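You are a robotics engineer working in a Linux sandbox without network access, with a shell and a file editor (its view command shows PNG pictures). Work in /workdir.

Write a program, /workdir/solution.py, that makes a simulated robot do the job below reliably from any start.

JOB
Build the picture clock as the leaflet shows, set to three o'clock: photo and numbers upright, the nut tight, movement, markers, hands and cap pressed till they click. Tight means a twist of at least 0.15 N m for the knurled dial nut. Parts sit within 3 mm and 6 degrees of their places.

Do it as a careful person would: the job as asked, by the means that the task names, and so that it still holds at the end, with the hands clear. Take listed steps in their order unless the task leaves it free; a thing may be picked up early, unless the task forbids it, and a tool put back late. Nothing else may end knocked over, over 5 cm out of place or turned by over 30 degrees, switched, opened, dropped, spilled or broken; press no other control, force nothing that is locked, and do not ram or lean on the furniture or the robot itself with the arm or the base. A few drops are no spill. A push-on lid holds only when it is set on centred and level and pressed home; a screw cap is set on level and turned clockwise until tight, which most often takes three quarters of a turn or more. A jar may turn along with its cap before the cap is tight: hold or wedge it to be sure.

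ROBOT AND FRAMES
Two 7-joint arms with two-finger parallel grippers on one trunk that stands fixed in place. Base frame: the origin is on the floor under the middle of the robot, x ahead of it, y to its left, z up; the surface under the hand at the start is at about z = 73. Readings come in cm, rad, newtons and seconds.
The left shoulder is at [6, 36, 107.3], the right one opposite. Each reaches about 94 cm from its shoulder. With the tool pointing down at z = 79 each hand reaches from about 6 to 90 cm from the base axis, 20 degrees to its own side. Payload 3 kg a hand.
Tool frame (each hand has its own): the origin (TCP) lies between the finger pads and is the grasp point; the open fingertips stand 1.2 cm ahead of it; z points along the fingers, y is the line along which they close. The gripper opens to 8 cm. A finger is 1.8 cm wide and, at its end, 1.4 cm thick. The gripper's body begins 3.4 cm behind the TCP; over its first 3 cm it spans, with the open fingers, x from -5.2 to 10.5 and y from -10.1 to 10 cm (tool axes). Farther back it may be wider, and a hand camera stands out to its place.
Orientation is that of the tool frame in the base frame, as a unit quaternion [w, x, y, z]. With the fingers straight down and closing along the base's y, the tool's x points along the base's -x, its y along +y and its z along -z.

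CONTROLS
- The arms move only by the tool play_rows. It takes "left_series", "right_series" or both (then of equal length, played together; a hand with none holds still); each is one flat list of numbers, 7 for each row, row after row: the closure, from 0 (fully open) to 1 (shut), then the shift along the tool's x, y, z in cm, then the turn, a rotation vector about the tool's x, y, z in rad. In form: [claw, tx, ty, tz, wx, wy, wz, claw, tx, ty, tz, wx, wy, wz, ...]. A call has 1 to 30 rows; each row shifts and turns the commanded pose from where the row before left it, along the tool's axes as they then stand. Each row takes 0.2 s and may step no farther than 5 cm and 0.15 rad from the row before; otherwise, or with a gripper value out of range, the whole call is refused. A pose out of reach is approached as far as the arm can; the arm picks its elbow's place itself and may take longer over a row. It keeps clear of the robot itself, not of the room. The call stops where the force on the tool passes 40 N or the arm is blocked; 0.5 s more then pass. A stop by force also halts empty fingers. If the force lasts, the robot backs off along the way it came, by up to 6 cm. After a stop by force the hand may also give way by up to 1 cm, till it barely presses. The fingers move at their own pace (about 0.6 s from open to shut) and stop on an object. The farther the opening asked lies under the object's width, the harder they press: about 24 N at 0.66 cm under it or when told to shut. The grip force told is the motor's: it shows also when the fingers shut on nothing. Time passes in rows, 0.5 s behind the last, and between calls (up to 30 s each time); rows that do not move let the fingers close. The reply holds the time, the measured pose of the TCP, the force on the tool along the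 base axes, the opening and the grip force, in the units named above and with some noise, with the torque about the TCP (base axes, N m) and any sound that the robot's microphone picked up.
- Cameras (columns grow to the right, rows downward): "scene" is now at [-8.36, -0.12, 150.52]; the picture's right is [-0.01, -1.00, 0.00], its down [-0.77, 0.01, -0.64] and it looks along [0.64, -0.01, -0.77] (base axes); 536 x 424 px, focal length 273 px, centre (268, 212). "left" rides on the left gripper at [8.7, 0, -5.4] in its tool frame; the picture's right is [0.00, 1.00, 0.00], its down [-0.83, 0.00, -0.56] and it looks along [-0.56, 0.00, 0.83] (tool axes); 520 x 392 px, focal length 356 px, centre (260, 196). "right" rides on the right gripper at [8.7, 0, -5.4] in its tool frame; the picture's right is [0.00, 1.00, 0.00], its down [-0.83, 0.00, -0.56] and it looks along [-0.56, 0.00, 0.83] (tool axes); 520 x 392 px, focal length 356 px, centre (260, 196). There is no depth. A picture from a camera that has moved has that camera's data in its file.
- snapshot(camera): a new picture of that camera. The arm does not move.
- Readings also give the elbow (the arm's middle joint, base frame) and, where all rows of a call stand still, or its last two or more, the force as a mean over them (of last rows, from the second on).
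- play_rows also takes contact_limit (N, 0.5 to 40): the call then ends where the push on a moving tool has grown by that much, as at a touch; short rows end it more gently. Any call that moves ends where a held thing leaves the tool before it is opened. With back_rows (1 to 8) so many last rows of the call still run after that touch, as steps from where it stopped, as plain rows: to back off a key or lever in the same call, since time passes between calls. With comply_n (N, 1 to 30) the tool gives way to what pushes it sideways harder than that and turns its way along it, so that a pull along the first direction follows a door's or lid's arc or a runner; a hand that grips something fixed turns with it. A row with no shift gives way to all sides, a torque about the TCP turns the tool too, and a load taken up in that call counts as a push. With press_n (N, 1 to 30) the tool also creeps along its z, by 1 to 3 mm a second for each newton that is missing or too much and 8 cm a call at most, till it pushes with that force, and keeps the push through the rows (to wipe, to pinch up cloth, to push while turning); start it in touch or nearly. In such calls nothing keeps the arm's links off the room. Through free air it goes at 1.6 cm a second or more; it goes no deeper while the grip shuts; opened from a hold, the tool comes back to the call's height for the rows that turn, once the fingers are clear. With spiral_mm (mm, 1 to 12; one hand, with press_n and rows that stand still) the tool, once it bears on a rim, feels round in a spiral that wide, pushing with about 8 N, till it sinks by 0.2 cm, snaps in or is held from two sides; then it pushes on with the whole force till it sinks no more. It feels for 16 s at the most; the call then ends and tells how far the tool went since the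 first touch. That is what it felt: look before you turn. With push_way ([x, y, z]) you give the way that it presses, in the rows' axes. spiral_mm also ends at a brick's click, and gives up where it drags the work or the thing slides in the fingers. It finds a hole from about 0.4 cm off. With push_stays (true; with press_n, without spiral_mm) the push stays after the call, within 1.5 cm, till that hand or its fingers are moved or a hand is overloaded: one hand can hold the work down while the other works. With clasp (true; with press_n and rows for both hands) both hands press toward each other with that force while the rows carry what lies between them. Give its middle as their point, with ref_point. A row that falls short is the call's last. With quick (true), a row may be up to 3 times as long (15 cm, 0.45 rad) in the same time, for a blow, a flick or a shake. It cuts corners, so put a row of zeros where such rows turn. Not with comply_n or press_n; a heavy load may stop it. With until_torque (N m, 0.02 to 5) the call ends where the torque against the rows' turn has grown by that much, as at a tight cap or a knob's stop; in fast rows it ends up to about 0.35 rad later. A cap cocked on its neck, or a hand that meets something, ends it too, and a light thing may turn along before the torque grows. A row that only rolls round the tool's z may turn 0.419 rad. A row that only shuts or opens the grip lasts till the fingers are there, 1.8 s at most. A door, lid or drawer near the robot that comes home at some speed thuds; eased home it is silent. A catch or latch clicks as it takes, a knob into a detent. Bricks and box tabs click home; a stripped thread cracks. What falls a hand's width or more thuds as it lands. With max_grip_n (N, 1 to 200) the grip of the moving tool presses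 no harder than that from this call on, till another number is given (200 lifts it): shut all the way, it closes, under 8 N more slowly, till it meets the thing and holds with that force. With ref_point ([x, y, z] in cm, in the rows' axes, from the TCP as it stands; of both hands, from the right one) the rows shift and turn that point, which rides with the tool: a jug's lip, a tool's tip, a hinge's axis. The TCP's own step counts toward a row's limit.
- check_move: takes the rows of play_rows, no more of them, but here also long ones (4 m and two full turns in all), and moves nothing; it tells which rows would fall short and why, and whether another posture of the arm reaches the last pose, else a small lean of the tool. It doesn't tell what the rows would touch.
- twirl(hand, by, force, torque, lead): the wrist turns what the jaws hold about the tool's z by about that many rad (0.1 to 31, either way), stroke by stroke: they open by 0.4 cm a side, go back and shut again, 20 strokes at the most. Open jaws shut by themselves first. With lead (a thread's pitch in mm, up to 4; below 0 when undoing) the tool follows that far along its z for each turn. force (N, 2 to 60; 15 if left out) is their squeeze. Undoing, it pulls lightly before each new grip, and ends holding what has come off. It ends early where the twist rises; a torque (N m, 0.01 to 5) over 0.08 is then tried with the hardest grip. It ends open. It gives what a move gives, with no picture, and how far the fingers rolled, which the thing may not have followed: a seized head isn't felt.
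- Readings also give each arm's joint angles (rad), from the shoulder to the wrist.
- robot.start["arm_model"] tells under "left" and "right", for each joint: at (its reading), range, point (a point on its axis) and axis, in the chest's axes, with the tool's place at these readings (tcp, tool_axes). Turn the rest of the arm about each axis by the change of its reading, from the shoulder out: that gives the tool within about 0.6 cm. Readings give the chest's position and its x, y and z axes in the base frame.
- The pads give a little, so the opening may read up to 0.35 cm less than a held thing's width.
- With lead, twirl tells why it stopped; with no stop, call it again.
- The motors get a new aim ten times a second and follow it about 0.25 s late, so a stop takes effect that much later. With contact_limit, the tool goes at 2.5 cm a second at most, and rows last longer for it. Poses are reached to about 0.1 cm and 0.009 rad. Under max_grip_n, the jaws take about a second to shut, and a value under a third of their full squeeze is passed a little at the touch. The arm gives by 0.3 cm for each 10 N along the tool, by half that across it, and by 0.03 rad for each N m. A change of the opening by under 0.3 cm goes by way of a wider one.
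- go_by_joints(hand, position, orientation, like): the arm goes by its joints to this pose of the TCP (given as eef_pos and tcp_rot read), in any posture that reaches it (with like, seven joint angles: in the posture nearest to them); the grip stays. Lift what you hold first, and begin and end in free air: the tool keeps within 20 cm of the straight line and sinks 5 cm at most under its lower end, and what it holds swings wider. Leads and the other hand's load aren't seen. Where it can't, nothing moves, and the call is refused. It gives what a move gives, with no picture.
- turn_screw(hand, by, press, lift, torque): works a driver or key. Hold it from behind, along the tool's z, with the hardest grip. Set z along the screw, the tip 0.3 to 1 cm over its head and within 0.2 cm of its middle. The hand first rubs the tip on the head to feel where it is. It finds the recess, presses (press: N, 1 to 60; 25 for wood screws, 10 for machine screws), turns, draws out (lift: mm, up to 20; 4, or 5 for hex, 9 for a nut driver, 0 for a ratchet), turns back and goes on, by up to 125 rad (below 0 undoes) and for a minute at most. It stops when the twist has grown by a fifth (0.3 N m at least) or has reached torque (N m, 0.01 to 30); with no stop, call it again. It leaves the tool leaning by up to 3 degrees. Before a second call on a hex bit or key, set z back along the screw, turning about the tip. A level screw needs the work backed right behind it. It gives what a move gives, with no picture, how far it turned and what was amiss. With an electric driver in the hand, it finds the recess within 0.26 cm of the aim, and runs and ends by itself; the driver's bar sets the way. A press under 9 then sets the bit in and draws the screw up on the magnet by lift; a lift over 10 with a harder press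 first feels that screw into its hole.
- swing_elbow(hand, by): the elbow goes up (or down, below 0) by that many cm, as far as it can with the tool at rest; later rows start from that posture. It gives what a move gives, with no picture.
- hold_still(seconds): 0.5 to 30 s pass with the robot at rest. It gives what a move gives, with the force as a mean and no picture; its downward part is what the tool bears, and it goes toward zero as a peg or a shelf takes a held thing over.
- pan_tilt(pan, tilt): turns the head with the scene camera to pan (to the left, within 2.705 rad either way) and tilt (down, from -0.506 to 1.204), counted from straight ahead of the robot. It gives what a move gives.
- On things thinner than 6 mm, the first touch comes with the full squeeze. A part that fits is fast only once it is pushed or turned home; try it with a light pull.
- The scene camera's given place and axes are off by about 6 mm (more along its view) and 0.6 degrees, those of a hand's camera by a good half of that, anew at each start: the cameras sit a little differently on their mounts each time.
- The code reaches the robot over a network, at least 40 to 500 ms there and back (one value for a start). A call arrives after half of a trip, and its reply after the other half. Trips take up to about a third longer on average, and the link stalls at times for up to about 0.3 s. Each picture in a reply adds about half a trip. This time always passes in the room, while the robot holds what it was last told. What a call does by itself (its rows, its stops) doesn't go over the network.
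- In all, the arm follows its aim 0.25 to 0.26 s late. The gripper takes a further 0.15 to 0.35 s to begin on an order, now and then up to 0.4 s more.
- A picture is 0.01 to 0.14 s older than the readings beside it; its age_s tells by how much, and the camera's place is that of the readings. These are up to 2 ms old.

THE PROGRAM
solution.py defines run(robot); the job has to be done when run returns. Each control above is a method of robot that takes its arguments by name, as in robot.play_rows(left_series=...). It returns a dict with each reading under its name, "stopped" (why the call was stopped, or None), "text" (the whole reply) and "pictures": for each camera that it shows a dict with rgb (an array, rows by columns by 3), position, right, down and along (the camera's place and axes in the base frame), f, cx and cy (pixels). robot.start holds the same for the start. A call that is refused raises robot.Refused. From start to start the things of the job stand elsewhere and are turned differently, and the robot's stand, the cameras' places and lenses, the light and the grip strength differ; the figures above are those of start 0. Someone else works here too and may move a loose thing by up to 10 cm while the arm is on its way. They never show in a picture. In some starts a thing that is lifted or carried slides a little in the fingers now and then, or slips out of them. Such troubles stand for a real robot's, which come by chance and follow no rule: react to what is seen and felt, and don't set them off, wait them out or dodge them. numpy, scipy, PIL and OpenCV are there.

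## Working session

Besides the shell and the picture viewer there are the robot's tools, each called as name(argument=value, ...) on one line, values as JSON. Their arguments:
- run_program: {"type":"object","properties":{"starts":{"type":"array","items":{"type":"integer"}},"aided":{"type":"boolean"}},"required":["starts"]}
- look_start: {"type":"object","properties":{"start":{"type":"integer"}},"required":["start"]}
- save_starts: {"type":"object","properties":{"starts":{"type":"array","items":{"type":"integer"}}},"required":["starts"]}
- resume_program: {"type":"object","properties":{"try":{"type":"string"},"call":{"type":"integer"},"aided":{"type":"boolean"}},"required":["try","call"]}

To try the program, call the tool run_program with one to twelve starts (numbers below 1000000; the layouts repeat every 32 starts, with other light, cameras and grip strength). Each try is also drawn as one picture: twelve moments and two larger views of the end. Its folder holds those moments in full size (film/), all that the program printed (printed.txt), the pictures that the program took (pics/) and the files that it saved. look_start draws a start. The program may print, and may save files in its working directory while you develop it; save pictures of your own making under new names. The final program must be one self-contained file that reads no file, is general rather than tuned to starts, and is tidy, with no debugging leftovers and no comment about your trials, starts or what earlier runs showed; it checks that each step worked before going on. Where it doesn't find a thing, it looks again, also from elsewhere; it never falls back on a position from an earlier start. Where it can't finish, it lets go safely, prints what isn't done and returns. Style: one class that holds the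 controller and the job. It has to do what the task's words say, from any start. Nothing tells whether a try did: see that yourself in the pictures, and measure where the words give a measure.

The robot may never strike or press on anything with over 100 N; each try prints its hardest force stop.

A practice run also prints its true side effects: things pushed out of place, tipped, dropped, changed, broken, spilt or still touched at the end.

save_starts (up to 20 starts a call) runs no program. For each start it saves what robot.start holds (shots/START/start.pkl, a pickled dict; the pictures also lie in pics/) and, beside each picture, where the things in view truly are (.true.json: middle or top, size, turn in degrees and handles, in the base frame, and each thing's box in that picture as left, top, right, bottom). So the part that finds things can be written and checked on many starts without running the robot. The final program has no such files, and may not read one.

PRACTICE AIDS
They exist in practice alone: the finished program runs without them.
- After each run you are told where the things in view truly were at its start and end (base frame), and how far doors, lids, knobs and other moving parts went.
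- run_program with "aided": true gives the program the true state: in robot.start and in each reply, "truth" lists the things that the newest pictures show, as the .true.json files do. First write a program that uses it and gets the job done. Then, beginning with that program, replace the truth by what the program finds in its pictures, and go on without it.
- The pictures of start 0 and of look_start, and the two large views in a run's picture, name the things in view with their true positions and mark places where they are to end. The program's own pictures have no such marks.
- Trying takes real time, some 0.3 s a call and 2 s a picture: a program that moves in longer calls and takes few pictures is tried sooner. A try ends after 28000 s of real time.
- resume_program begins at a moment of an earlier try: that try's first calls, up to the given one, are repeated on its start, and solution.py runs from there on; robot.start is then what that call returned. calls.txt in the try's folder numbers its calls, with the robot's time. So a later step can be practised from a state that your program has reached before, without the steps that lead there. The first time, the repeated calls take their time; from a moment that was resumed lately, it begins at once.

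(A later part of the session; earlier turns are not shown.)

```bash
cd /workdir; grep "Setback\|SURVEY\|END\|Gave\|ROOM\|DRAG\|ROUGH\|40 N" runs/043*/log.txt | grep -v " 0 SURVEY" | cut -c1-230; cat dev/c_scene.py
```

```text
runs/043_start321/log.txt: 744   1236 END 264 MB real 1504 cpu 70
runs/043_start322/log.txt: 241    479 !! Setback: the part slipped out of the fingers
runs/043_start322/log.txt: 335    610   choose tile12[65.08 10.34 73.44 h25.8 l48.7] m0.65 left    ROUGH cost 14.8 open 4.0 [65.49 9.49 74.35 y-79 p0] -> [43.15 -0.41 74.35 y-169 p0]
runs/043_start322/log.txt: 456    863 SURVEY
runs/043_start322/log.txt: 575   1094 SURVEY
runs/043_start322/log.txt: 693   1293 !! Gave up on tile 12: its part is not to be found within reach. Not done: tile 12, stud 1, stud 2, stud 3, stud 4, stud 5, stud 6, stud 7, stud 8, hour hand, minute hand, cap.
runs/043_start322/log.txt: 700   1315 END 264 MB real 1705 cpu 342
runs/043_start323/log.txt: 731   1276 END 264 MB real 1531 cpu 64
runs/043_start324/log.txt: 106    170 !! Setback: the part is not where it was
runs/043_start324/log.txt: 522    954   choose candle[60.98 39.50 73.00 h0.0 l0.0] m0.72 left ROOM   aside cost 1.4 open 3.4 [60.98 39.50 80.00 y-90 p-0] -> [57.50 38.57 80.00 y-90 p-0]
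runs/043_start324/log.txt: 540   1009 SURVEY
runs/043_start324/log.txt: 713   1276 END 264 MB real 1614 cpu 118
runs/043_start325/log.txt: 698   1123 END 264 MB real 1384 cpu 61
runs/043_start326/log.txt: 288    567   choose tile12[52.21 0.47 73.44 h63.8 l48.7] m0.57 left    ROUGH cost 14.6 open 4.0 [53.04 0.05 74.35 y-94 p0] -> [42.26 -5.73 74.35 y-154 p0]
runs/043_start326/log.txt: 303    598     play_rows {'contact_limit': 2} pos [42.48, -5.53, 74.24] F [-0.2, 0.3, 0.5] w 1.7 stopped in row 13 (left hand): the force on the tool passed its limit at 40 N (the readings are from after
runs/043_start326/log.txt: 387    723 !! Setback: the part slipped out of the fingers
runs/043_start326/log.txt: 550    969 !! Setback: the part slipped out of the fingers
runs/043_start326/log.txt: 551    970 !! Setback: the arm was stopped: stopped in row 1 (right hand): the held thing left the tool; the commanded pose is now the measured one
runs/043_start326/log.txt: 855   1425 END 264 MB real 1680 cpu 71
runs/043_start327/log.txt: 479    971 !! Setback: the part slipped out of the fingers
runs/043_start327/log.txt: 870   1641 END 265 MB real 1872 cpu 83
runs/043_start328/log.txt: 255    530   choose tile[75.00 28.76 73.44 h-22.8 l48.7] m0.58 left    ROUGH cost 15.8 open 4.0 [76.44 28.24 74.48 y-15 p9] -> [43.47 -2.51 74.48 y-75 p9]
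runs/043_start328/log.txt: 296    603 !! Setback: the part slipped out of the fingers
runs/043_start328/log.txt: 297    604 !! Setback: the arm was stopped: stopped in row 2 (right hand): the held thing left the tool; the commanded pose is now the measured one
runs/043_start328/log.txt: 581   1121   choose candle[65.96 39.46 73.00 h0.0 l0.0] m0.73 left ROOM   aside cost 1.4 open 3.4 [65.96 39.46 80.00 y-90 p-0] -> [62.48 40.39 80.00 y-90 p-0]
runs/043_start328/log.txt: 603   1152 SURVEY
runs/043_start328/log.txt: 776   1418 END 264 MB real 1757 cpu 169
runs/043_start329/log.txt: 115    226 !! Setback: the part slipped out of the fingers
runs/043_start329/log.txt: 622   1254 !! Setback: the part slipped out of the fingers
runs/043_start329/log.txt: 623   1255 !! Setback: the arm was stopped: stopped in row 1 (right hand): the held thing left the tool; the commanded pose is now the measured one
runs/043_start329/log.txt: 724   1438 END 264 MB real 1719 cpu 77
runs/043_start330/log.txt: 731   1253 END 264 MB real 1513 cpu 60
runs/043_start331/log.txt: 720   1148   choose cap[84.24 -54.42 73.00 h-0.5 l0.0] m0.65 right   OFF ROUGH cost 4.1 open 4.5 [83.40 -53.57 74.63 y45 p-29] -> [42.84 -0.30 74.63 y105 p-29]
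runs/043_start331/log.txt: 791   1264 END 264 MB real 1533 cpu 64


# ---------------------------------------------------------------- the table, mapped from above

CELL, CORNER, CELLS = 0.2, np.array([20.0, -80.0]), (420, 740)
PLACES = np.float32(CORNER + CELL * np.moveaxis(np.indices(CELLS), 0, -1))


def map_pixels(points):
    """Column and row of base points on the map."""
    return ((np.asarray(points)[..., :2] - CORNER) / CELL)[..., ::-1]


def map_cells(points):
    column, row = np.moveaxis(np.int32(map_pixels(points) + 0.5), -1, 0)
    return np.clip(row, 0, CELLS[0] - 1), np.clip(column, 0, CELLS[1] - 1)


def peak(values):
    """The place of the map's highest value."""
    return CORNER + CELL * np.array(np.unravel_index(values.argmax(), CELLS))


def away_from(place):
    """Each cell's distance from the place."""
    return np.linalg.norm(PLACES - np.float32(place[:2]), axis=-1)


def blurred(image, width):
    return cv2.GaussianBlur(np.float32(image), (0, 0), width / CELL)


def disc(radius):
    steps = CELL * np.arange(-round(radius / CELL), round(radius / CELL) + 1)
    return np.uint8(np.hypot(steps, steps[:, None]) < radius + CELL / 2)


def distance_to(mask):
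    return CELL * cv2.distanceTransform(np.uint8(~mask), cv2.DIST_L2, cv2.DIST_MASK_PRECISE)


def from_above(view, image, height):
    """The image as it falls on a level plane that high over the table."""
    plane = np.array([[0, CELL, CORNER[0]], [CELL, 0, CORNER[1]], [0, 0, TABLE + height]])
    plane[:, 2] -= view.eye
    lens = np.array([[view.f, 0, view.centre[0]], [0, view.f, view.centre[1]], [0, 0, 1]])
    return cv2.warpPerspective(image, lens @ view.pose[:3, :3].T @ plane, CELLS[::-1],
                               flags=cv2.INTER_LINEAR | cv2.WARP_INVERSE_MAP)


def votes(views, images, height, blockers=()):
    """The mean of the views' images on a level plane, and how many views see each cell."""
    total, count = 0, np.zeros(CELLS, np.uint16)
    for view, image in zip(views, images):
        seen = from_above(view, view.free, height)
        for corners in (carry(pose, body.corners) for model, pose in blockers for body in model.bodies):
            above = np.maximum(corners[:, 2:] - TABLE - height, 0)
            if above.any():
                throw = above / np.maximum(view.eye[2] - corners[:, 2:], 1)
                fill_hull(seen, map_pixels(corners + (corners - view.eye) * throw), 0)
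        laid = from_above(view, image, height)
        total = total + np.uint16(cv2.bitwise_and(laid, laid, mask=seen)).reshape(CELLS + (-1,))
        count += seen
    return np.float32(total) / np.float32(255 * np.maximum(count, 1))[..., None], count


def relief(things):
    """The height over the table of the things, given as (shape, pose), for each cell."""
    heights = np.zeros(CELLS, np.float32)
    bodies = [carry(pose, body.corners) for model, pose in things for body in model.bodies]
    for corners in sorted(bodies, key=lambda corners: corners[:, 2].max()):
        fill_hull(heights, map_pixels(corners), corners[:, 2].max() - TABLE)
    return heights


def find_board(views, holes, height, period):
    """The pose of the case or the rack, from the pattern of its holes."""
    greys = [np.log(np.float32(cv2.blur(view.rgb[..., 1], (3, 3))) + 10) for view in views]
    spots = [np.uint8(255 * ramp(cv2.morphologyEx(g, cv2.MORPH_BLACKHAT, np.ones((21, 21))), 0.1, 0.6)) for g in greys]
    mean, count = votes(views, spots, height)
    mean = mean[..., 0] * (count > 1)
    spot = np.clip(blurred(mean, 0.35) - blurred(mean, 1.0), -0.05, 0.1)
    tries = []
    for yaw in np.arange(0, period, 0.035):
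        offsets = np.int32(np.round(carry(yawed((0, 0, 0), yaw), np.c_[holes, np.zeros(len(holes))])[:, :2] / CELL))
        total = sum(np.roll(spot, -offset, (0, 1)) for offset in offsets)
        tries.append((total.max(), yawed((*peak(total), TABLE), yaw)))
    return best_of(tries)


def calibrate(views, boards, cameras, reaches):
    """Fits the boards, given as (shape, pose), and the errors of both cameras' mounts to all views at once."""
    spread = np.array([0.3, 0.3, 0.3, 0.01, 0.01, 0.01] * len(cameras) + list(FLAT) * len(boards))
    mounts = [np.r_[camera.fault[:3, 3], turn_between(np.eye(4), camera.fault)] for camera in cameras.values()]
    x = np.concatenate(mounts + [np.zeros(6 * len(boards))])

    def unpack(y):
        steps = y.reshape(-1, 6)
        return ({hand: rigid(step[:3], step[3:]) for hand, step in zip(cameras, steps)},
                [(model, nudged(pose, step)) for (model, pose), step in zip(boards, steps[len(cameras):])])

    def errors(y):
        faults, placed = unpack(y)
        return np.concatenate([misfit(edges, placed[k][1], edges.view.told @ faults[edges.view.hand])
                               for k, edges in matched])

    for reach in reaches:
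        placed = unpack(x)[1]
        matched = [(k, match(edges, reach)) for k, (model, pose) in enumerate(placed)
                   for edges in traces(views, model, pose, placed[:k] + placed[k + 1:])]
        x = descend(errors, [edges for _, edges in matched], x, spread)
        for hand, fault in unpack(x)[0].items():
            cameras[hand].fault = fault
        for view in views:
            aim_view(view, cameras[view.hand].fault)
    return [pose for _, pose in unpack(x)[1]]


def upright_case(views, pose):
    """Of the case's four quarter turns, the one whose pocket lies where the views show it."""
    turns = [pose @ yawed((0, 0, 0), k * QUARTER) for k in range(4)]
    return max(turns, key=lambda turn: agreement(views, SHAPES["pocket"], turn, [(SHAPES["case"], turn)]))


def follow_case(views, guesses, blockers, enough):
    """The pose, near one of the guesses (pose, play), that the views bear out well enough for the case, or None."""
    face = SHAPES["case face"]
    poses = [refine(views, face, pose, (play, play, 0, 0, 0, play / 10), (1.5 * play, play, 0.2, 0.1, 0.05), blockers)
             for pose, play in guesses]
    scores = [agreement(views, face, pose, blockers, 200) for pose in poses]
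    return poses[np.argmax(scores)] if max(scores) > enough else None


def stamp_fits(signal, patches, yaws, allowed):
    """For each yaw, (score, pose) where the patches, given as (outline, weight), fit the map's signal best."""
    for yaw in yaws:
        stamp = np.zeros((271, 271), np.float32)
        for outline, weight in patches:
            fill_hull(stamp, 135 + (outline @ yawed((0, 0, 0), -yaw)[:2, :2])[:, ::-1] / CELL, weight)
        fit = np.where(allowed, cv2.filter2D(np.float32(signal), -1, stamp, borderType=cv2.BORDER_CONSTANT), -np.inf)
        yield fit.max(), yawed((*peak(fit), TABLE), yaw)


def seek_case(views, last, blockers):
    """The case after it has been pushed away: a square of its size without wood, with wood around it."""
    shares, count = votes(views, [view.paint for view in views], CASE_TOP - 0.5)
    fits = stamp_fits((shares[..., 0] - 0.5) * (count > 0), [(square(12.5), -1), (square(10.3), 1)],
                      heading(last) + np.linspace(-0.3, 0.3, 7), away_from(last[:2, 3]) < 13)
    guesses = [(shifted(pose, (x, y, 0)), 0.7) for _, pose in fits for x, y in ring(0.9, count=4)]
    return follow_case(views, guesses + [(last, 0.3)], blockers, 0.33)


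def leaning(behind_foot):
    """The height of a leaflet that far behind its foot."""
    return np.float32((behind_foot > 0) * np.minimum(1 + behind_foot / np.tan(LEAFLET_LEAN), 28))


def find_leaflet(views, boards):
    """The pose of the clock's leaflet, which leans back behind the case."""
    shares, count = votes(views, [view.paint for view in views], 0.1, boards)
    fits = stamp_fits((shares[..., 0] - 0.65) * (count > 0), [(oblong(-3, 8, -24, 24), -1), (oblong(0, 8, -21, 21), 1)],
                      np.linspace(-0.2, 0.2, 41), (PLACES[..., 0] > 70) & (np.abs(PLACES[..., 1] + 10) < 35))
    return best_of(fits) @ rigid(turn=(0, LEAFLET_LEAN, 0))


def find_walls(views, boards, leaflet):
    """Heights of the walls, the clock's leaflet and other wide things; a low kerb marks the table's front edge."""
    shares, count = votes(views, [view.paint for view in views], 0.1, boards)
    bare = ((shares[..., 0] < 0.4) & (count > 0))[:, np.abs(PLACES[0, :, 1] + 18) < 24].mean(1) > 0.15
    kerb = np.float32(0.01 * (PLACES[..., 0] < PLACES[bare, 0, 0].min(initial=30)))
    behind, along = np.moveaxis((PLACES - leaflet[:2, 3]) @ unit(leaflet[:2, :2].T).T, 2, 0)
    covered = (blurred(shares[..., 0], 0.3) > 0.55) & (relief(boards) == 0) & ((behind < -6) | (along > 30))
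    cores, total = ndimage.label(distance_to(~covered) > 3.0)
    wide = (ndimage.sum_labels(cores > 0, cores, range(total + 1)) * CELL ** 2 > 45)[cores] & (PLACES[..., 1] > 30)
    others = cv2.morphologyEx(np.uint8(covered & (distance_to(wide) < 4.5)), cv2.MORPH_OPEN, np.ones((7, 7))) > 0
    back_wall = np.float32(45 * (PLACES[..., 0] > 101.5))
    return np.max([leaning(behind * (np.abs(along) < 21.1)), find_side_wall(views, boards), back_wall, kerb,
                   leaning(PLACES[..., 0] - np.maximum.accumulate(np.where(others, 0, PLACES[..., 0])))], 0)


def find_side_wall(views, boards):
    """The heights of the wall on the right, which begins where the wood's grain ends, and of its window sill."""
    grey, count = votes(views, [np.ascontiguousarray(view.rgb[..., 1]) for view in views], 0, boards)
    grey = cv2.blur(np.log(grey[..., 0] + 0.03), (7, 1))
    grain = np.abs(cv2.blur(grey, (1, 3)) - cv2.blur(grey, (1, 9))) * (count > 0)
    x, y = PLACES[:, 0, 0], PLACES[0, :, 1]
    grain = np.median(grain[(x > 36) & (x < 80)], 0)
    edge = y[(y < -45) & (grain < 0.4 * np.median(grain[np.abs(y + 42) < 6]))].max(initial=y[0]) + 1.5
    return np.float32(np.maximum(45 * (y < edge), 23 * (y < edge + 11) * (x[:, None] < 46)))


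def unlike_wood(view):
    """How much each pixel differs from bare wood: in colour, and in colour or brightness."""
    grey = cv2.blur(view.rgb[..., 0], (3, 3))
    around = cv2.resize(cv2.medianBlur(np.ascontiguousarray(grey[2::4, 2::4]), 31), grey.shape[::-1])
    odd = np.uint8(255 * ramp(np.abs(np.log((grey + 8.0) / (around + 8.0))), 0.15, 0.3))
    return np.dstack([view.paint[..., 0], np.maximum(view.paint[..., 0], odd)])


def find_columns(views, boards):
    """Heights of the columns through which few views show wood: by its colour, and by its brightness too."""
    images = [unlike_wood(view) for view in views]
    heights, column = np.zeros(CELLS + (2,), np.float32), np.ones(CELLS + (2,), bool)
    least = np.where(votes(views, images, 0.2, boards)[1] > 5, 0.35, 0.7)[..., None]
    for height in np.arange(0.2, 13, 1.0):
        shares, count = votes(views, images, height, boards)
        shares[count == 0] = height > 1
        column &= shares > least
        heights[column & (shares > 0.7)] = height + 1.0
    return heights


def find_obstacles(views, boards, parts, walls):
    """Heights of all that has no model. Shiny things show by brightness alone, like shadows, and count if wide."""
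    columns, taken = find_columns(views, boards), relief(map(solid_of, parts))
    plain, shiny = columns[..., 0], 3.8 * (columns[..., 1] > 3)
    known = (distance_to((walls > 0) | (relief(boards[:1]) > 0)) < 3.0) | (relief(boards) > 0)
    known |= (distance_to(taken > 0) < np.where(plain < 7, 1.2, 0.6)) | (distance_to(taken > 7) < 1.6)
    plain, shiny = (cv2.morphologyEx(np.float32(layer * ~known), cv2.MORPH_OPEN, disc(radius))
                    for layer, radius in ((plain, 0.6), (shiny, 1.2)))
    return np.max([plain, shiny, walls], 0)


def blind_spots(views, screens, walls):
    """Places on the table that too few of the views show."""
    unseen = ((votes(views, [view.free for view in views], 0.8, screens)[1] < 2) & (relief(screens) == 0)
              & (distance_to(walls > 0) > 1) & (distance_to(walls > 40) > 8)
              & (np.abs(PLACES - (64, -11)) < (32, 61)).all(-1))
    places = []
    while len(places) < 4 and unseen.any():
        places.append(peak(blurred(unseen, 3.0) * unseen))
        unseen &= away_from(places[-1]) > 12
    return places


# ---------------------------------------------------------------- loose parts

def solid_of(part):
    return SHAPES[part.kind], part.pose


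def hub_of(part):
    return carry(part.pose, KINDS[part.kind].hub)


def resting(kind, tilt, spin, yaw, place, floor):
    """The pose of a part that lies on the floor with its hub over the place."""
    pose = rigid(turn=(0, 0, yaw)) @ rigid(turn=(0, tilt, 0)) @ rigid(turn=(0, 0, spin))
    pose[:2, 3] = place[:2] - carry(pose, KINDS[kind].hub)[:2]
    pose[2, 3] = floor - carry(pose, SHAPES[kind].corners)[:, 2].min()
    return pose


def find_blobs(views, floors, blockers):
    """For each paint, the cells that it covers on floors of the given heights."""
    best = np.zeros(CELLS + (4,), np.float32)
    for floor in np.unique(floors):
        near = (distance_to(floors == floor) < 0.6)[..., None]
        for height in (0.4, 1.25):
            best = np.maximum(best, near * votes(views, [view.paint for view in views], floor + height, blockers)[0])
    return {paint: ndimage.binary_fill_holes(blurred(best[..., PAINTS.index(paint)], 0.15) > 0.35)
            for paint in ("blue", "dark", "brass")}


def best_views(views, point, blockers, most):
    """The views that show this point largest."""
    probes = point + np.c_[ring(0.8, count=4), np.zeros(4)]
    shown = [view for view in views if visible(view, probes, blockers).sum() > 1]
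    return sorted(shown, key=lambda view: -magnification(view, point))[:most]


def merit(views, kind, pose, blockers=()):
    model = SHAPES[kind]
    return (agreement(views, model, pose, blockers) + contrast(views, model, pose, blockers=blockers)[0]) / 2


def guesses(views, kinds, spot, leans):
    """For each part and way of lying that could give the blob: (contrast, kind, pose)."""
    for kind in kinds:
        known = KINDS[kind]
        if known.paint == spot.paint and known.widths[0] < spot.width < known.widths[1]:
            steps = np.linspace(-known.roam, known.roam, min(17, 2 + int(10 * known.roam)))
            shifts = np.array(list(product(steps, steps, [0])))
            propped = [(tilt, known.rests[0][2], turns(8)) for tilt in (0.15, 0.35, 0.6)]
            rests = known.rests + (known.falls + propped) * leans
            ways = list(product(rests, {spot.floor, TABLE} if leans else [spot.floor]))
            if spot.in_socket and kind in MARKERS:
                ways.append((rests[0], spot.floor - PIN))
            for (tilt, spins, yaws), level in ways:
                poses = [resting(kind, tilt, spin, yaw, spot.place, level) for spin in spins for yaw in yaws]
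                scores = np.array([contrast(views, SHAPES[kind], pose, shifts) for pose in poses])
                turn, shift = np.unravel_index(scores.argmax(), scores.shape)
                yield scores.max(), kind, shifted(poses[turn], shifts[shift])


def polish(views, kind, pose, spread, blockers):
    """The best fit near the pose. A large part is also tried shifted, and in the turns that look alike."""
    model, known = SHAPES[kind], KINDS[kind]

    def fitted(start):
        fit = refine(views, model, start, spread, blockers=blockers)
        if kind not in LARGE:
            return 0, fit
        fits = [refine(views, model, shifted(fit, (x, y, 0)), spread, blockers=blockers)
                for x, y in [(0, 0), *ring(0.7, count=5)]]
        return best_pair((agreement(views, model, fit, blockers), fit) for fit in fits)

    pose = fitted(pose)[1]
    twins = [pose @ rigid(known.hub) @ yawed((0, 0, 0), turn) @ rigid(-known.hub) for turn in known.twins]
    return best_of(map(fitted, twins)) if kind in LARGE else pose


def new_part(kind, pose, likeness, width, clicked=False):
    return Bag(kind=kind, pose=pose, merit=likeness, width=width, clicked=clicked, number=None, inspected=False,
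               layings=0)


def doubtful(part):
    return bool(part.merit < 0.45)


def lies_alike(part, other):
    """Whether two fits are the same thing lying in the same way. The nut's two faces can't be told apart by sight."""
    along = part.pose[:3, 2] @ other.pose[:3, 2]
    return (part.kind == other.kind and abs(hub_of(part)[2] - hub_of(other)[2]) < 0.3
            and (abs(along) if part.kind == "nut" else along) > 0.96
            and (part.kind not in LARGE or angle_between(part.pose, other.pose) < 0.3))


def identify(views, kinds, spot, blockers, leaners=()):
    """The part that explains a blob best, or None. If none does well, the leaners are tried fallen or propped up."""
    views, parts = best_views(views, np.r_[spot.place, spot.floor + 1.0], blockers, 6), []
    for tried, leans in ((kinds, False), (leaners, True)):
        if all(part.merit < 0.62 for part in parts):
            for score, kind, pose in sorted(guesses(views[:3], tried, spot, leans), key=lambda guess: -guess[0])[:5]:
                if score > 0.2:
                    pose = polish(views, kind, pose, FREE if leans else FLAT, blockers)
                    doubt = 0.2 * (spot.in_socket and kind not in MARKERS) + 0.1 * leans
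                    parts.append(new_part(kind, pose, merit(views, kind, pose, blockers) - doubt, spot.width))
    return max(parts, key=lambda part: part.merit, default=None)


def spot_at(place, paint, width, floors, sockets):
    return Bag(place=place[:2], paint=paint, width=width, floor=TABLE + floors[map_cells(place)],
               in_socket=np.linalg.norm(sockets - place[:2], axis=1).min() < 0.9)


def sunken(part, floors):
    """Whether much of the part would lie inside what it is to rest on."""
    points = carry(part.pose, SHAPES[part.kind].points)
    return np.mean(points[:, 2] < TABLE + floors[map_cells(points)] - PIN - 0.3) > 0.3


def find_parts(views, kinds, leaners, floors, blockers, sockets, wanted, known):
    """The loose parts of these kinds that show in the wanted cells, other than the known things; and poor fits."""
    parts, riddles = [], []
    for paint, blob in find_blobs(views, floors, blockers).items():
        untried = wanted
        while any(KINDS[kind].paint == paint for kind in kinds):
            taken = distance_to(relief(known + [solid_of(part) for part in parts]) > 0) < 0.3
            depth = blurred(distance_to(taken | ~blob), 0.2) * untried
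            spot = spot_at(peak(depth), paint, float(depth.max()), floors, sockets)
            if spot.width < (0.3 if paint == "brass" else 0.5):
                break
            untried = untried & (away_from(spot.place) > 1.5 * spot.width)
            empty_socket = spot.in_socket and paint == "dark" and spot.width < 0.8
            part = None if empty_socket else identify(views, kinds, spot, blockers, leaners)
            if part and not taken[map_cells(hub_of(part))] and not sunken(part, floors):
                read_face(views, part, blockers)
                enough = 0.5 if paint == "dark" and spot.floor > TABLE + RACK_TOP + 0.1 else 0.36
                (parts if part.merit > enough else riddles).append(part)
    return parts, riddles


def apart(places, most):
    """The first few of the places that one look can't take in together."""
    kept = []
    for place in places:
        if len(kept) < most and all(np.linalg.norm(place[:2] - other[:2]) > 9 for other in kept):
            kept.append(place)
    return kept


def find_candles(views, boards, walls):
    """The candles that stand among the parts, found by their upper halves; the lower ones take the wood's colour."""
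    layers = [votes(views, [view.paint for view in views], height, boards) for height in (5, 6, 7, 8)]
    upper = np.mean([shares[..., 0] * (count > 1) for shares, count in layers], 0)
    slim = (blurred(upper, 0.5) - blurred(upper, 2.0)) * (walls == 0)
    for _ in range(8):
        pose = yawed((*peak(slim), TABLE), 0)
        slim[away_from(pose[:2, 3]) < 3.5] = 0
        shown = best_views(views, pose[:3, 3] + 6 * UP, boards, 6)
        pose = refine(shown, SHAPES["candle"], pose, (1, 1, 0, 0, 0, 0), (0.7, 0.4, 0.2, 0.1), boards)
        likeness = merit(shown, "candle", pose, boards)
        if likeness > 0.45:
            yield new_part("candle", pose, likeness, 1.1)


def track(views, part, blockers):
    """The pose, near the part's last one, that the views bear out best."""
    model = SHAPES[part.kind]
    shifts = np.array(list(product(np.linspace(-0.6, 0.6, 9), np.linspace(-0.6, 0.6, 9), [0])))
    scores = contrast(views, model, part.pose, shifts, blockers) - 0.1 * np.linalg.norm(shifts, axis=1)
    spread = FLAT[:5] + (0,) if part.kind in ROUND and abs(part.pose[2, 2]) > 0.95 else FLAT
    poses = [refine(views, model, shifted(part.pose, shift), spread, blockers=blockers)
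             for shift in (0, shifts[scores.argmax()])]
    fits = [(merit(views, part.kind, pose, blockers), pose) for pose in poses]
    for spread, doubt in ((FLAT, 0.01), (FREE, 0.06)) * (part.kind in LARGE):
        pose = polish(views, part.kind, best_of(fits), spread, blockers)
        fits.append((merit(views, part.kind, pose, blockers) - doubt, pose))
    return best_of(fits)


def face_print(views, pose, half, height, blockers=()):
    """What the views show on a square of the part's upper face, its +y at the top; None if they don't show it."""
    steps = np.linspace(-half, half, 33)
    points = carry(pose, np.dstack([*np.meshgrid(steps, -steps), np.full((33, 33), height)]))
    patches = [sample(view.rgb, project(view, points)) for view in best_views(views, points[16, 16], blockers, 4)
               if unit(view.eye - points[16, 16]) @ pose[:3, 2] > 0.45
               and visible(view, points[::8, ::8].reshape(-1, 3), blockers).all()]
    return np.median(patches[:3], 0) if patches else None


def numeral(number):
    """The look of a tile's underlined number, with a margin for shifts."""
    image = np.zeros((39 * 4, 39 * 4), np.uint8)
    for stroke in NUMERALS[number] + [[(-0.52, -0.85), (0.52, -0.85)]]:
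        cv2.polylines(image, [np.int32(np.multiply(stroke, (58, -58)) + 78)], False, 255, 13, cv2.LINE_AA)
    return cv2.GaussianBlur(np.float32(cv2.resize(image, (39, 39), interpolation=cv2.INTER_AREA)), (0, 0), 0.9)


def read_face(views, part, blockers):
    """Reads a tile's number or the photo (number 0) and turns the part's pose so that the print is upright in it."""
    if part.kind not in ("tile", "photo"):
        return
    patch = face_print(views, part.pose, *((1.1, 1.7) if part.kind == "tile" else (4.4, 0.4)), blockers)
    if patch is None:
        return
    faces = [np.rot90(patch[..., 0], -turn).copy() for turn in range(4)]
    if part.kind == "tile":
        readings = [(cv2.matchTemplate(numeral(number), face, cv2.TM_CCOEFF_NORMED).max() - 0.7, number, turn)
                    for number in NUMERALS for turn, face in enumerate(faces)]
    else:
        readings = [(np.log(face[:10].mean() / face[-10:].mean()) - 0.15, 0, turn) for turn, face in enumerate(faces)]
    score, number, turn = max(readings)
    if score > 0:
        part.number, part.pose = number, part.pose @ yawed((0, 0, 0), turn * QUARTER)
```

```bash
cd /workdir; cat dev/d_reach.py
```

```text
# ---------------------------------------------------------------- room for the hand and reach of the arm

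SIDES = {"left": 1, "right": -1}
UPPER_ARM, FOREARM = 32.65, 39.25
PARKED = {hand: tool_pose((40, 37 * side, 108), 0) for hand, side in SIDES.items()}
READY = {hand: tool_pose((62, 16 * side, 102), -0.3 * side) for hand, side in SIDES.items()}


def lattice(xs, ys, zs, spacing):
    """Points on the sides and on the leading face of a box in the tool's frame."""
    points = np.array(list(product(*(np.linspace(*ends, 2 + int(np.ptp(ends) / spacing)) for ends in (xs, ys, zs)))))
    return points[(points == points.max(0)).any(1) | (points == points.min(0))[:, :2].any(1)]


FINGER = np.vstack([lattice((-0.9, 0.9), (0, 1.4), (-0.7, 1.2), 0.65),
                    [(x, y, z) for x in (-1.1, 0, 1.1) for y, z in ((2.1, -1.6), (2.8, -2.6))]])
BODY = np.vstack([lattice((-2.1, 2.1), (-10.2, 10.2), (-4.6, -3.4), 1.3),
                  lattice((-2.2, 2.2), (-10.2, 10.2), (-13, -6), 2.3),
                  lattice((-5.2, -2), (-1.6, 1.6), (-8.5, -4.5), 1.3),
                  lattice((3, 10.5), (-1.5, 1.5), (-8.3, -5.3), 1.4),
                  *[np.c_[ring(4.6, count=14), np.full(14, z)] for z in (-11, -14, -17, -20, -23, -27)]])
SIGHT = np.linspace((1.7, 0, -1.5), (8.6, 0, -7.5), 9)
WRIST = np.vstack([np.c_[ring(7 * np.cos(a), count=14), np.full(14, -7 * np.sin(a))] for a in (0, 0.6, 1.1, 1.4)])


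def widened(heights):
    """The heights as the fingers and the hand's body must respect them, each with four growing margins."""
    def grown(margins):
        return np.dstack([cv2.dilate(heights, disc(beside)) + TABLE + over for beside, over in margins])

    return Bag(fingers=grown(((0.2, 0.08), (0.2, 0.08), (0.4, 0.08), (0.8, 0.08))),
               body=grown(((0.4, 0.2), (0.8, 0.35), (1.4, 0.5), (2.6, 0.8))))


def posture(hand, tools):
    """For each tool pose: the wrist's place and bend, the spare reach, the yaw, and the last joint's twist."""
    shoulder, along = np.array([6, 36 * SIDES[hand], 107.3]), tools[:, :3, 2]
    flange = tools[:, :3, 3] - 20.7 * along
    outward = unit((flange - shoulder) * (1, 1, 0))
    wrist = flange - 8.8 * unit(outward - along * (outward * along).sum(1, keepdims=True))
    span = np.linalg.norm(wrist - shoulder, axis=1)
    forearm_dip = (np.arccos(np.clip((FOREARM ** 2 + span ** 2 - UPPER_ARM ** 2) / (2 * FOREARM * span), -1, 1))
                   - np.arcsin((wrist - shoulder)[:, 2] / span) + 0.21)
    middle = np.arctan2(outward[:, 1], outward[:, 0]) - SIDES[hand] * np.pi / 4
    twist = wrap(np.arctan2(-tools[:, 0, 1], tools[:, 1, 1]) - middle)
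    return Bag(wrist=wrist, bend=np.arccos(np.clip((outward * along).sum(1), -1, 1)) - forearm_dip,
               slack=UPPER_ARM + FOREARM - span, yaw=middle + twist, twist=twist)


def intrusion(heights, tools, points, origins=None):
    """For each tool pose and margin, how far the points lie under the heights."""
    world = (points @ tools[:, :3, :3].transpose(0, 2, 1) if origins is None else points) \
        + (tools[:, :3, 3] if origins is None else origins)[:, None]
    return (heights[map_cells(world)] - np.float32(world[..., 2:])).max(1)


def finger_points(opening):
    return np.vstack([(FINGER + (0, opening / 2, 0)) * (1, side, 1) for side in (1, -1)])


def effort(hand, tools, opening, room, lenient=False):
    """How awkward each tool pose is for the hand: 0 with room and reach to spare, infinite where it can't be."""
    tools = np.reshape(tools, (-1, 4, 4))
    arm, across = posture(hand, tools), -SIDES[hand] * tools[:, 1, 3]
    slack, twist = arm.slack, np.abs(arm.twist)
    cost = ramp(-slack, -4, -0.7) + 0.6 * ramp(twist, 1.2, 2.55) + ramp(across, 6, 24)
    cost += 4 * ramp(-slack, -0.7, 0.3) + 2 * ramp(twist, 2.55, 2.8) + 3 * ramp(-arm.bend, 0.3, 0.6)
    cost[(slack < 0.7 - 0.7 * lenient) | (slack > 46 + 3 * lenient)] = np.inf
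    cost[(twist > 2.55 + 0.25 * lenient) | (across > 24 + lenient)] = np.inf
    possible = np.flatnonzero(np.isfinite(cost))
    for chunk in (possible[k:k + 300] for k in range(0, len(possible), 300)):
        for depth in (intrusion(room.fingers, tools[chunk], finger_points(opening)),
                      np.maximum(intrusion(room.body, tools[chunk], BODY),
                                 intrusion(room.body, tools[chunk], WRIST, arm.wrist[chunk]))):
            cost[chunk] += np.array([np.inf, 3 if lenient else np.inf, 1.2, 0.35, 0])[(depth <= 0).sum(1)]
    return cost


def path(hand, start, end, step=4.0, turn=0.14):
    """Tool poses from start (left out) to end, turning the way that the last joint allows."""
    ends = np.array([start, end])
    first, last = (np.r_[tool[:3, 3], yaw, turn_between(np.eye(4), inverse(tool_pose((0, 0, 0), yaw)) @ tool)]
                   for tool, yaw in zip(ends, posture(hand, ends).yaw))
    way = last - first
    count = int(max(np.linalg.norm(way[:3]) / step, (abs(way[3]) + np.linalg.norm(way[4:])) / turn)) + 1
    return [tool_pose(x[:3], x[3]) @ rigid(turn=x[4:]) for x in np.linspace(first, last, count + 1)[1:]]


def sweep(hand, start, goals, step=4.0, turn=0.14):
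    poses = [start]
    for goal in goals:
        poses += path(hand, poses[-1], goal, step, turn)
    return poses


def raised(tool, by):
    return shifted(tool, by * UP)


def route(hand, start, end, load, room):
    """Waypoints from start to end: up as far as the fingers and their load need, across and down."""
    def drawn_in(tool, by, height):
        inward = np.r_[(42, 8 * SIDES[hand]) - tool[:2, 3], 0]
        return shifted(tool, inward * min(1, by / (np.linalg.norm(inward) + 1e-6)) + max(0, height - tool[2, 3]) * UP)

    def waypoints(first, last, height):
        return [drawn_in(tool, by, height) for tool, by in ((start, 0), (start, first), (end, last), (end, 0))]

    options = []
    for first, last in ((0, 0), (10, 0), (0, 10), (10, 10), (22, 22)):
        tools = np.array(sweep(hand, start, waypoints(first, last, 0), 1.5))
        arm = posture(hand, tools)
        depth = np.max([intrusion(room.body, tools, load), intrusion(room.body, tools, BODY),
                        intrusion(room.body, tools, WRIST, arm.wrist)], 0)[:, 1:] + 1.0
        for margin, risk in enumerate((8, 3, 0)):
            height = np.max((tools[:, 2, 3] + depth[:, margin])[depth[:, margin] > 0], initial=TABLE)
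            cost = risk + max(0, height - 82) + 0.3 * (first + last) + 20 * max(0, 0.5 - arm.slack.min())
            options.append((cost, first, last, height))
    _, first, last, height = min(options)
    if height > 112:
        raise RuntimeError("there is no clear way for the hand")
    return waypoints(first, last, height) + [end]


# ---------------------------------------------------------------- the leaflet's steps and how to hold the parts

def handling(width, band, low, entry, force):
    """How to hold and fit a part: its width between the fingers, the heights on it that they may pinch, the
    least height of the fingertips over its foot, how high over its seat it can first touch, and the push."""
    return Bag(width=width, band=band, low=low, entry=entry, force=force)


HANDLING = {
    "movement": handling(1.2, (2.2, 3.8), 2.0, 3.1, 20), "photo": handling(3.36, (0.45, 1.4), 0.57, 4.5, 10),
    "nut": handling(2.6, (0, 0.76), 0.2, 3.1, 5), "tile": handling(2.6, (0.8, 1.7), 1.08, 0.8, 12),
    "stud": handling(1.6, (0.8, 1.6), 1.08, 0.8, 12), "hour": handling(1.8, (0, 0.8), 0.2, 2.2, 12),
    "minute": handling(1.8, (0, 0.8), 0.2, 1.3, 12), "cap": handling(1.62, (0, 0.8), 0.18, 0.5, 12),
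    "candle": handling(2.2, (6.0, 7.8), 5.8, 0, 0),
}
BLADES = {"hour": (1, 0, 0), "minute": (0, 1, 0)}
# The tilts that a fallen part may be put down in on its way to standing upright, with their costs.
UPRIGHTING = [(0, 0), (0.15, 1.5), (0.55, 3.5), (0.95, 4), (1.3, 4.5), (QUARTER, 5), (1.75, 5.5), (1.85, 6.5),
              (1.95, 8)]


def leaflet_steps(case):
    def step(name, kind, seat, number=None):
        return Bag(name=name, kind=kind, seat=rigid(seat), number=number, surveys=0, done=False)

    holes = sorted(STUD_HOLES, key=lambda hole: carry(case, (*hole, 0))[1])
    return [step("movement", "movement", (0, 0, 0.5)),
            step("photo", "photo", (0, 0, 2.3), 0),
            step("nut", "nut", (0, 0, 3.7)),
            *[step(f"tile {number}", "tile", (*hole, CASE_TOP - PIN), number) for number, hole in TILE_HOLES.items()],
            *[step(f"stud {k + 1}", "stud", (*hole, CASE_TOP - PIN)) for k, hole in enumerate(holes)],
            step("hour hand", "hour", (0, 0, 4.6)),
            step("minute hand", "minute", (0, 0, 5.5)),
            step("cap", "cap", (0, 0, 6.3))]


def upright(part):
    return lean(part.pose) < 0.2


def lowest(points, pose):
    return carry(pose, points)[:, 2].min()


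def on_case(part):
    return lowest(SHAPES[part.kind].corners, part.pose) > TABLE + RACK_TOP + 0.3


def short_of(part, tool, by):
    """The tool that far short of its grasp on the part: above it, or drawn back from under a tipped movement's box."""
    return tool @ rigid(-by * UP) if part.kind == "movement" and lean(part.pose) > 1.7 else raised(tool, by)


def slides(tool, yaw, line):
    """Level shifts of the tool that keep enough of the line between its pads, as (tool pose, cost); the best first."""
    found = []
    for slide in np.linspace(-1.6, 1.6, 17):
        slid = shifted(tool, slide * np.array([np.cos(yaw), np.sin(yaw), 0]))
        x, _, z = ((line - slid[:3, 3]) @ slid[:3, :3]).T
        pinched = (np.abs(x) < 0.75) & (z < 1.2)
        length = pinched.mean() * np.linalg.norm(line[-1] - line[0])
        if length > 0.28:
            cost = 4 * max(0, 0.55 - length) + 0.8 * abs(x[pinched].mean()) + 2 * max(0, z[pinched].mean() - 0.9)
            found.append((slid, cost))
    return sorted(found, key=lambda grasp: grasp[1])


def grasps(part, manner):
    """Ways to pinch the part, as a list of groups of (tool pose, cost); those of a group differ only by a shift.

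    A part that stands upright, or has a wide foot, is taken by its top; another one wherever it lies free.
    A rough pinch comes from any side, so that the part may turn as the fingers close. One that is
    set aside has the part by one finger, which sweeps it along the table toward the other.
    """
    how, axis, corners = HANDLING[part.kind], part.pose[:3, 2], SHAPES[part.kind].corners
    floor, tilted = lowest(corners, part.pose), abs(axis[2]) < 0.95 and not manner.rough
    by_its_top = not manner.aside and (upright(part) or part.kind in SPINNING and axis[2] > -0.65 and not manner.rough)
    bearing = np.arctan2(axis[1], axis[0]) if tilted else heading(part.pose)
    frame = part.pose if by_its_top else yawed((0, 0, floor), bearing)
    pose = inverse(frame) @ part.pose
    line = carry(pose, np.outer(np.linspace(*how.band, 17), UP))
    count = 4 if part.kind == "tile" and not manner.rough else 48 if manner.lenient else 24
    pitches = (0, -0.2, 0.2, -0.35, 0.35, -0.5, 0.5, 0.6, -0.65, -0.8) if upright(part) or manner.aside else \
        np.arange(-1.5, 1.55, 0.1) if by_its_top else np.arange(-0.88, 0.6, 0.08)
    limits = [how.low] if by_its_top else (0.15, 0.6, 1.05) if on_case(part) else [0.15]
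    groups = []
    for yaw, pitch, limit in product(turns(2 if tilted and not by_its_top else count), pitches, limits):
        tool = tool_pose(line[8], yaw, pitch)
        cost = (2.5 if by_its_top or manner.rough else 0.5) * abs(pitch)
        cost += 6 * abs((frame @ tool)[2, 1]) + 2 * (limit - limits[0])
        if manner.rough:
            across = carry(inverse(tool) @ pose, corners)[:, 1]
            spare = manner.opening - np.ptp(across)
            tool = tool @ rigid((0, (across.min() + across.max() + manner.aside * (spare - 0.5)) / 2, 0))
            cost += abs(np.sin(2 * yaw)) if spare > 0.3 else np.inf
        if part.kind in BLADES:
            toward_camera = tool_pose((0, 0, 0), yaw)[:3, 0] @ pose[:3, :3] @ BLADES[part.kind]
            cost += 0.8 * (1 - toward_camera) if abs(toward_camera) > 0.6 else 3
            cost += 0 if by_its_top or manner.rough or abs(toward_camera) > 0.95 else np.inf
            limit += 0.1 * (abs(toward_camera) <= 0.6)
        if cost < np.inf and (frame @ tool)[2, 2] < -0.6:
            tool = raised(tool, max(limit - lowest(FINGER, tool), -0.3))
            groups.append([(frame @ slid, cost + more) for slid, more in slides(tool, yaw, line)
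                           if lowest(finger_points(manner.opening), frame @ slid) > floor + 0.12][:6])
    return [group for group in groups if group]


def touches(part):
    """Ways to set the tip of one open finger on the part's top or on its blade, grouped like grasps."""
    points = [np.r_[hub_of(part)[:2], carry(part.pose, SHAPES[part.kind].corners)[:, 2].max()]]
    if part.kind in BLADES:
        blade = np.array(BLADES[part.kind])
        points.append(carry(part.pose, ((SHAPES[part.kind].corners @ blade).max() - 0.8) * blade + 0.15 * UP))
    groups = []
    for point, yaw, pitch, side in product(points, turns(48), (-0.2, -0.5, -0.65, -0.8), (1, -1)):
        tool = tool_pose(point, yaw, pitch) @ rigid(turn=(0.02 * side, 0, 0)) @ rigid((0.9, -4.7 * side, -1.2))
        groups.append([(tool, abs(pitch))])
    return groups


def pickups(part, hand, room, manner, failures=()):
    """The grasps that the hand can reach, as (the tool's pose in the part's frame, cost); the best first.

    A grasp costs more if the camera can't see the part from it or if one like it has failed. After two, it is left out.
    """
    def distrust(tool):
        alike = sum(gap(old, tool) < 2 and angle_between(old, tool) < 0.5 for old in failures)
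        return (0, 3, np.inf)[min(alike, 2)] + 3 * (intrusion(room.fingers, tool[None], SIGHT)[0, 0] > 0)

    groups = touches(part) if manner.drags else grasps(part, manner)
    costs = iter(effort(hand, [tool for group in groups for tool, _ in group], manner.opening, room, manner.lenient))
    best = [min(((tool, cost + next(costs)) for tool, cost in group), key=lambda grasp: grasp[1]) for group in groups]
    holds = [(inverse(part.pose) @ tool, cost + distrust(tool)) for tool, cost in best]
    return sorted((hold for hold in holds if hold[1] < np.inf), key=lambda hold: hold[1])


def manner_of(opening, lenient=True, rough=False, aside=0, drags=False):
    """A way to go about a part: the opening, whether the hand may come very near other things, the kind of hold."""
    return Bag(opening=opening, lenient=lenient, rough=rough, aside=aside, drags=drags)


def manners(part):
    """Ways to go about picking the part up, from the safest to the last resort."""
    width = HANDLING[part.kind].width
    ways = [manner_of(width + 1.2, False), manner_of(width + 0.5, False), manner_of(width + 0.35)]
    if part.kind == "tile" or part.kind in (*ROUND, *BLADES) and not upright(part):
        ways += [manner_of(width + more, rough=True) for more in (1.4, 1.0, 0.6)]
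    if part.kind not in (*LARGE, "candle") and not on_case(part):
        ways += [manner_of(opening, lenient, True, aside)
                 for lenient, opening, aside in product((False, True), (4.5, 6, 8), (1, -1))]
    return ways


def access(part, heights, failures):
    """The cost of the safest way to pinch the part among these heights; infinite if there is none."""
    room = widened(heights)
    for rank, manner in enumerate(manner for manner in manners(part) if not manner.aside):
        costs = [cost for hand in SIDES for _, cost in pickups(part, hand, room, manner, failures)]
        if costs:
            return 2 * rank + min(costs)
    return np.inf


def layings(part, hold, spots, yaw, rough):
    """Poses to put the held part down in, as (pose, cost): upright, or else nearer to it, or at least in the open."""
    now, closing, corners = lean(part.pose), (part.pose @ hold)[:3, 1], SHAPES[part.kind].corners
    tilts = [(now, 0 if upright(part) else 12 + 12 * part.layings)]
    if not rough:
        tilts = [(0, 0)] if upright(part) else tilts + [(tilt, cost) for tilt, cost in UPRIGHTING if tilt < now - 0.3]
    axes = (closing, -closing) if now > 3 else [unit(np.cross(part.pose[:3, 2], UP))]
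    for (tilt, cost), axis in product(tilts, axes):
        turned = rigid(turn=(now - tilt) * axis) @ part.pose
        if (turned @ hold)[2, 2] < -0.55:
            turned = raised(turned, TABLE - min(lowest(corners, turned), lowest(FINGER, turned @ hold) - 0.12))
            cost += (10 if tilt < 0.2 else 1) * (lowest(corners, turned) - TABLE)
            for turn in turns(12):
                pose = yawed((0, 0, 0), turn) @ turned
                astray = 0 if part.kind in ROUND else 0.2 * abs(wrap(heading(pose) - yaw))
                for place, crowding in spots:
                    yield shifted(pose, np.r_[place - pose[:2, 3], 0]), cost + crowding + astray


def cheapest_moves(hand, options, release, room, lenient=False):
    """Of the options (hold, end pose of the part, cost), those whose end the hand can reach, with their whole cost."""
    costs = effort(hand, [end @ hold for hold, end, _ in options], release, room, lenient)
    costs += [cost for _, _, cost in options]
    return [Bag(hand=hand, hold=options[k][0], end=options[k][1], cost=costs[k])
            for k in np.argsort(costs)[:12] if costs[k] < np.inf]


def open_spots(heights, count=3):
    """Places on the table where both hands have the most room to put a part down, as (place, cost)."""
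    cost = (ramp(-distance_to(heights > 0), -8, -2.5) * 3 + ramp(-distance_to(heights > 3), -13, -5)
            + np.linalg.norm((PLACES - (44, 0)) / (14, 22), axis=-1) ** 2 + 9 * (PLACES[..., 0] < 36))
    spots = []
    for _ in range(count):
        spots.append((peak(-cost), 0.5 * cost.min()))
        cost[away_from(peak(-cost)) < 7] = np.inf
    return spots


def camera_at(eye, yaw, pitch):
    """The tool pose that has its camera at this place."""
    return tool_pose(eye - (tool_pose((0, 0, 0), yaw, pitch) @ MOUNT)[:3, 3], yaw, pitch)


def viewing_pose(point, yaw, pitch, distance):
    """The tool pose whose camera looks at the point from that far."""
    return camera_at(point - distance * (tool_pose((0, 0, 0), yaw, pitch) @ MOUNT)[:3, 2], yaw, pitch)


def downward(tool, force):
    """The options of play_rows for a push straight down."""
    return {"press_n": force, "push_way": (-tool[2, :3]).tolist()}
```

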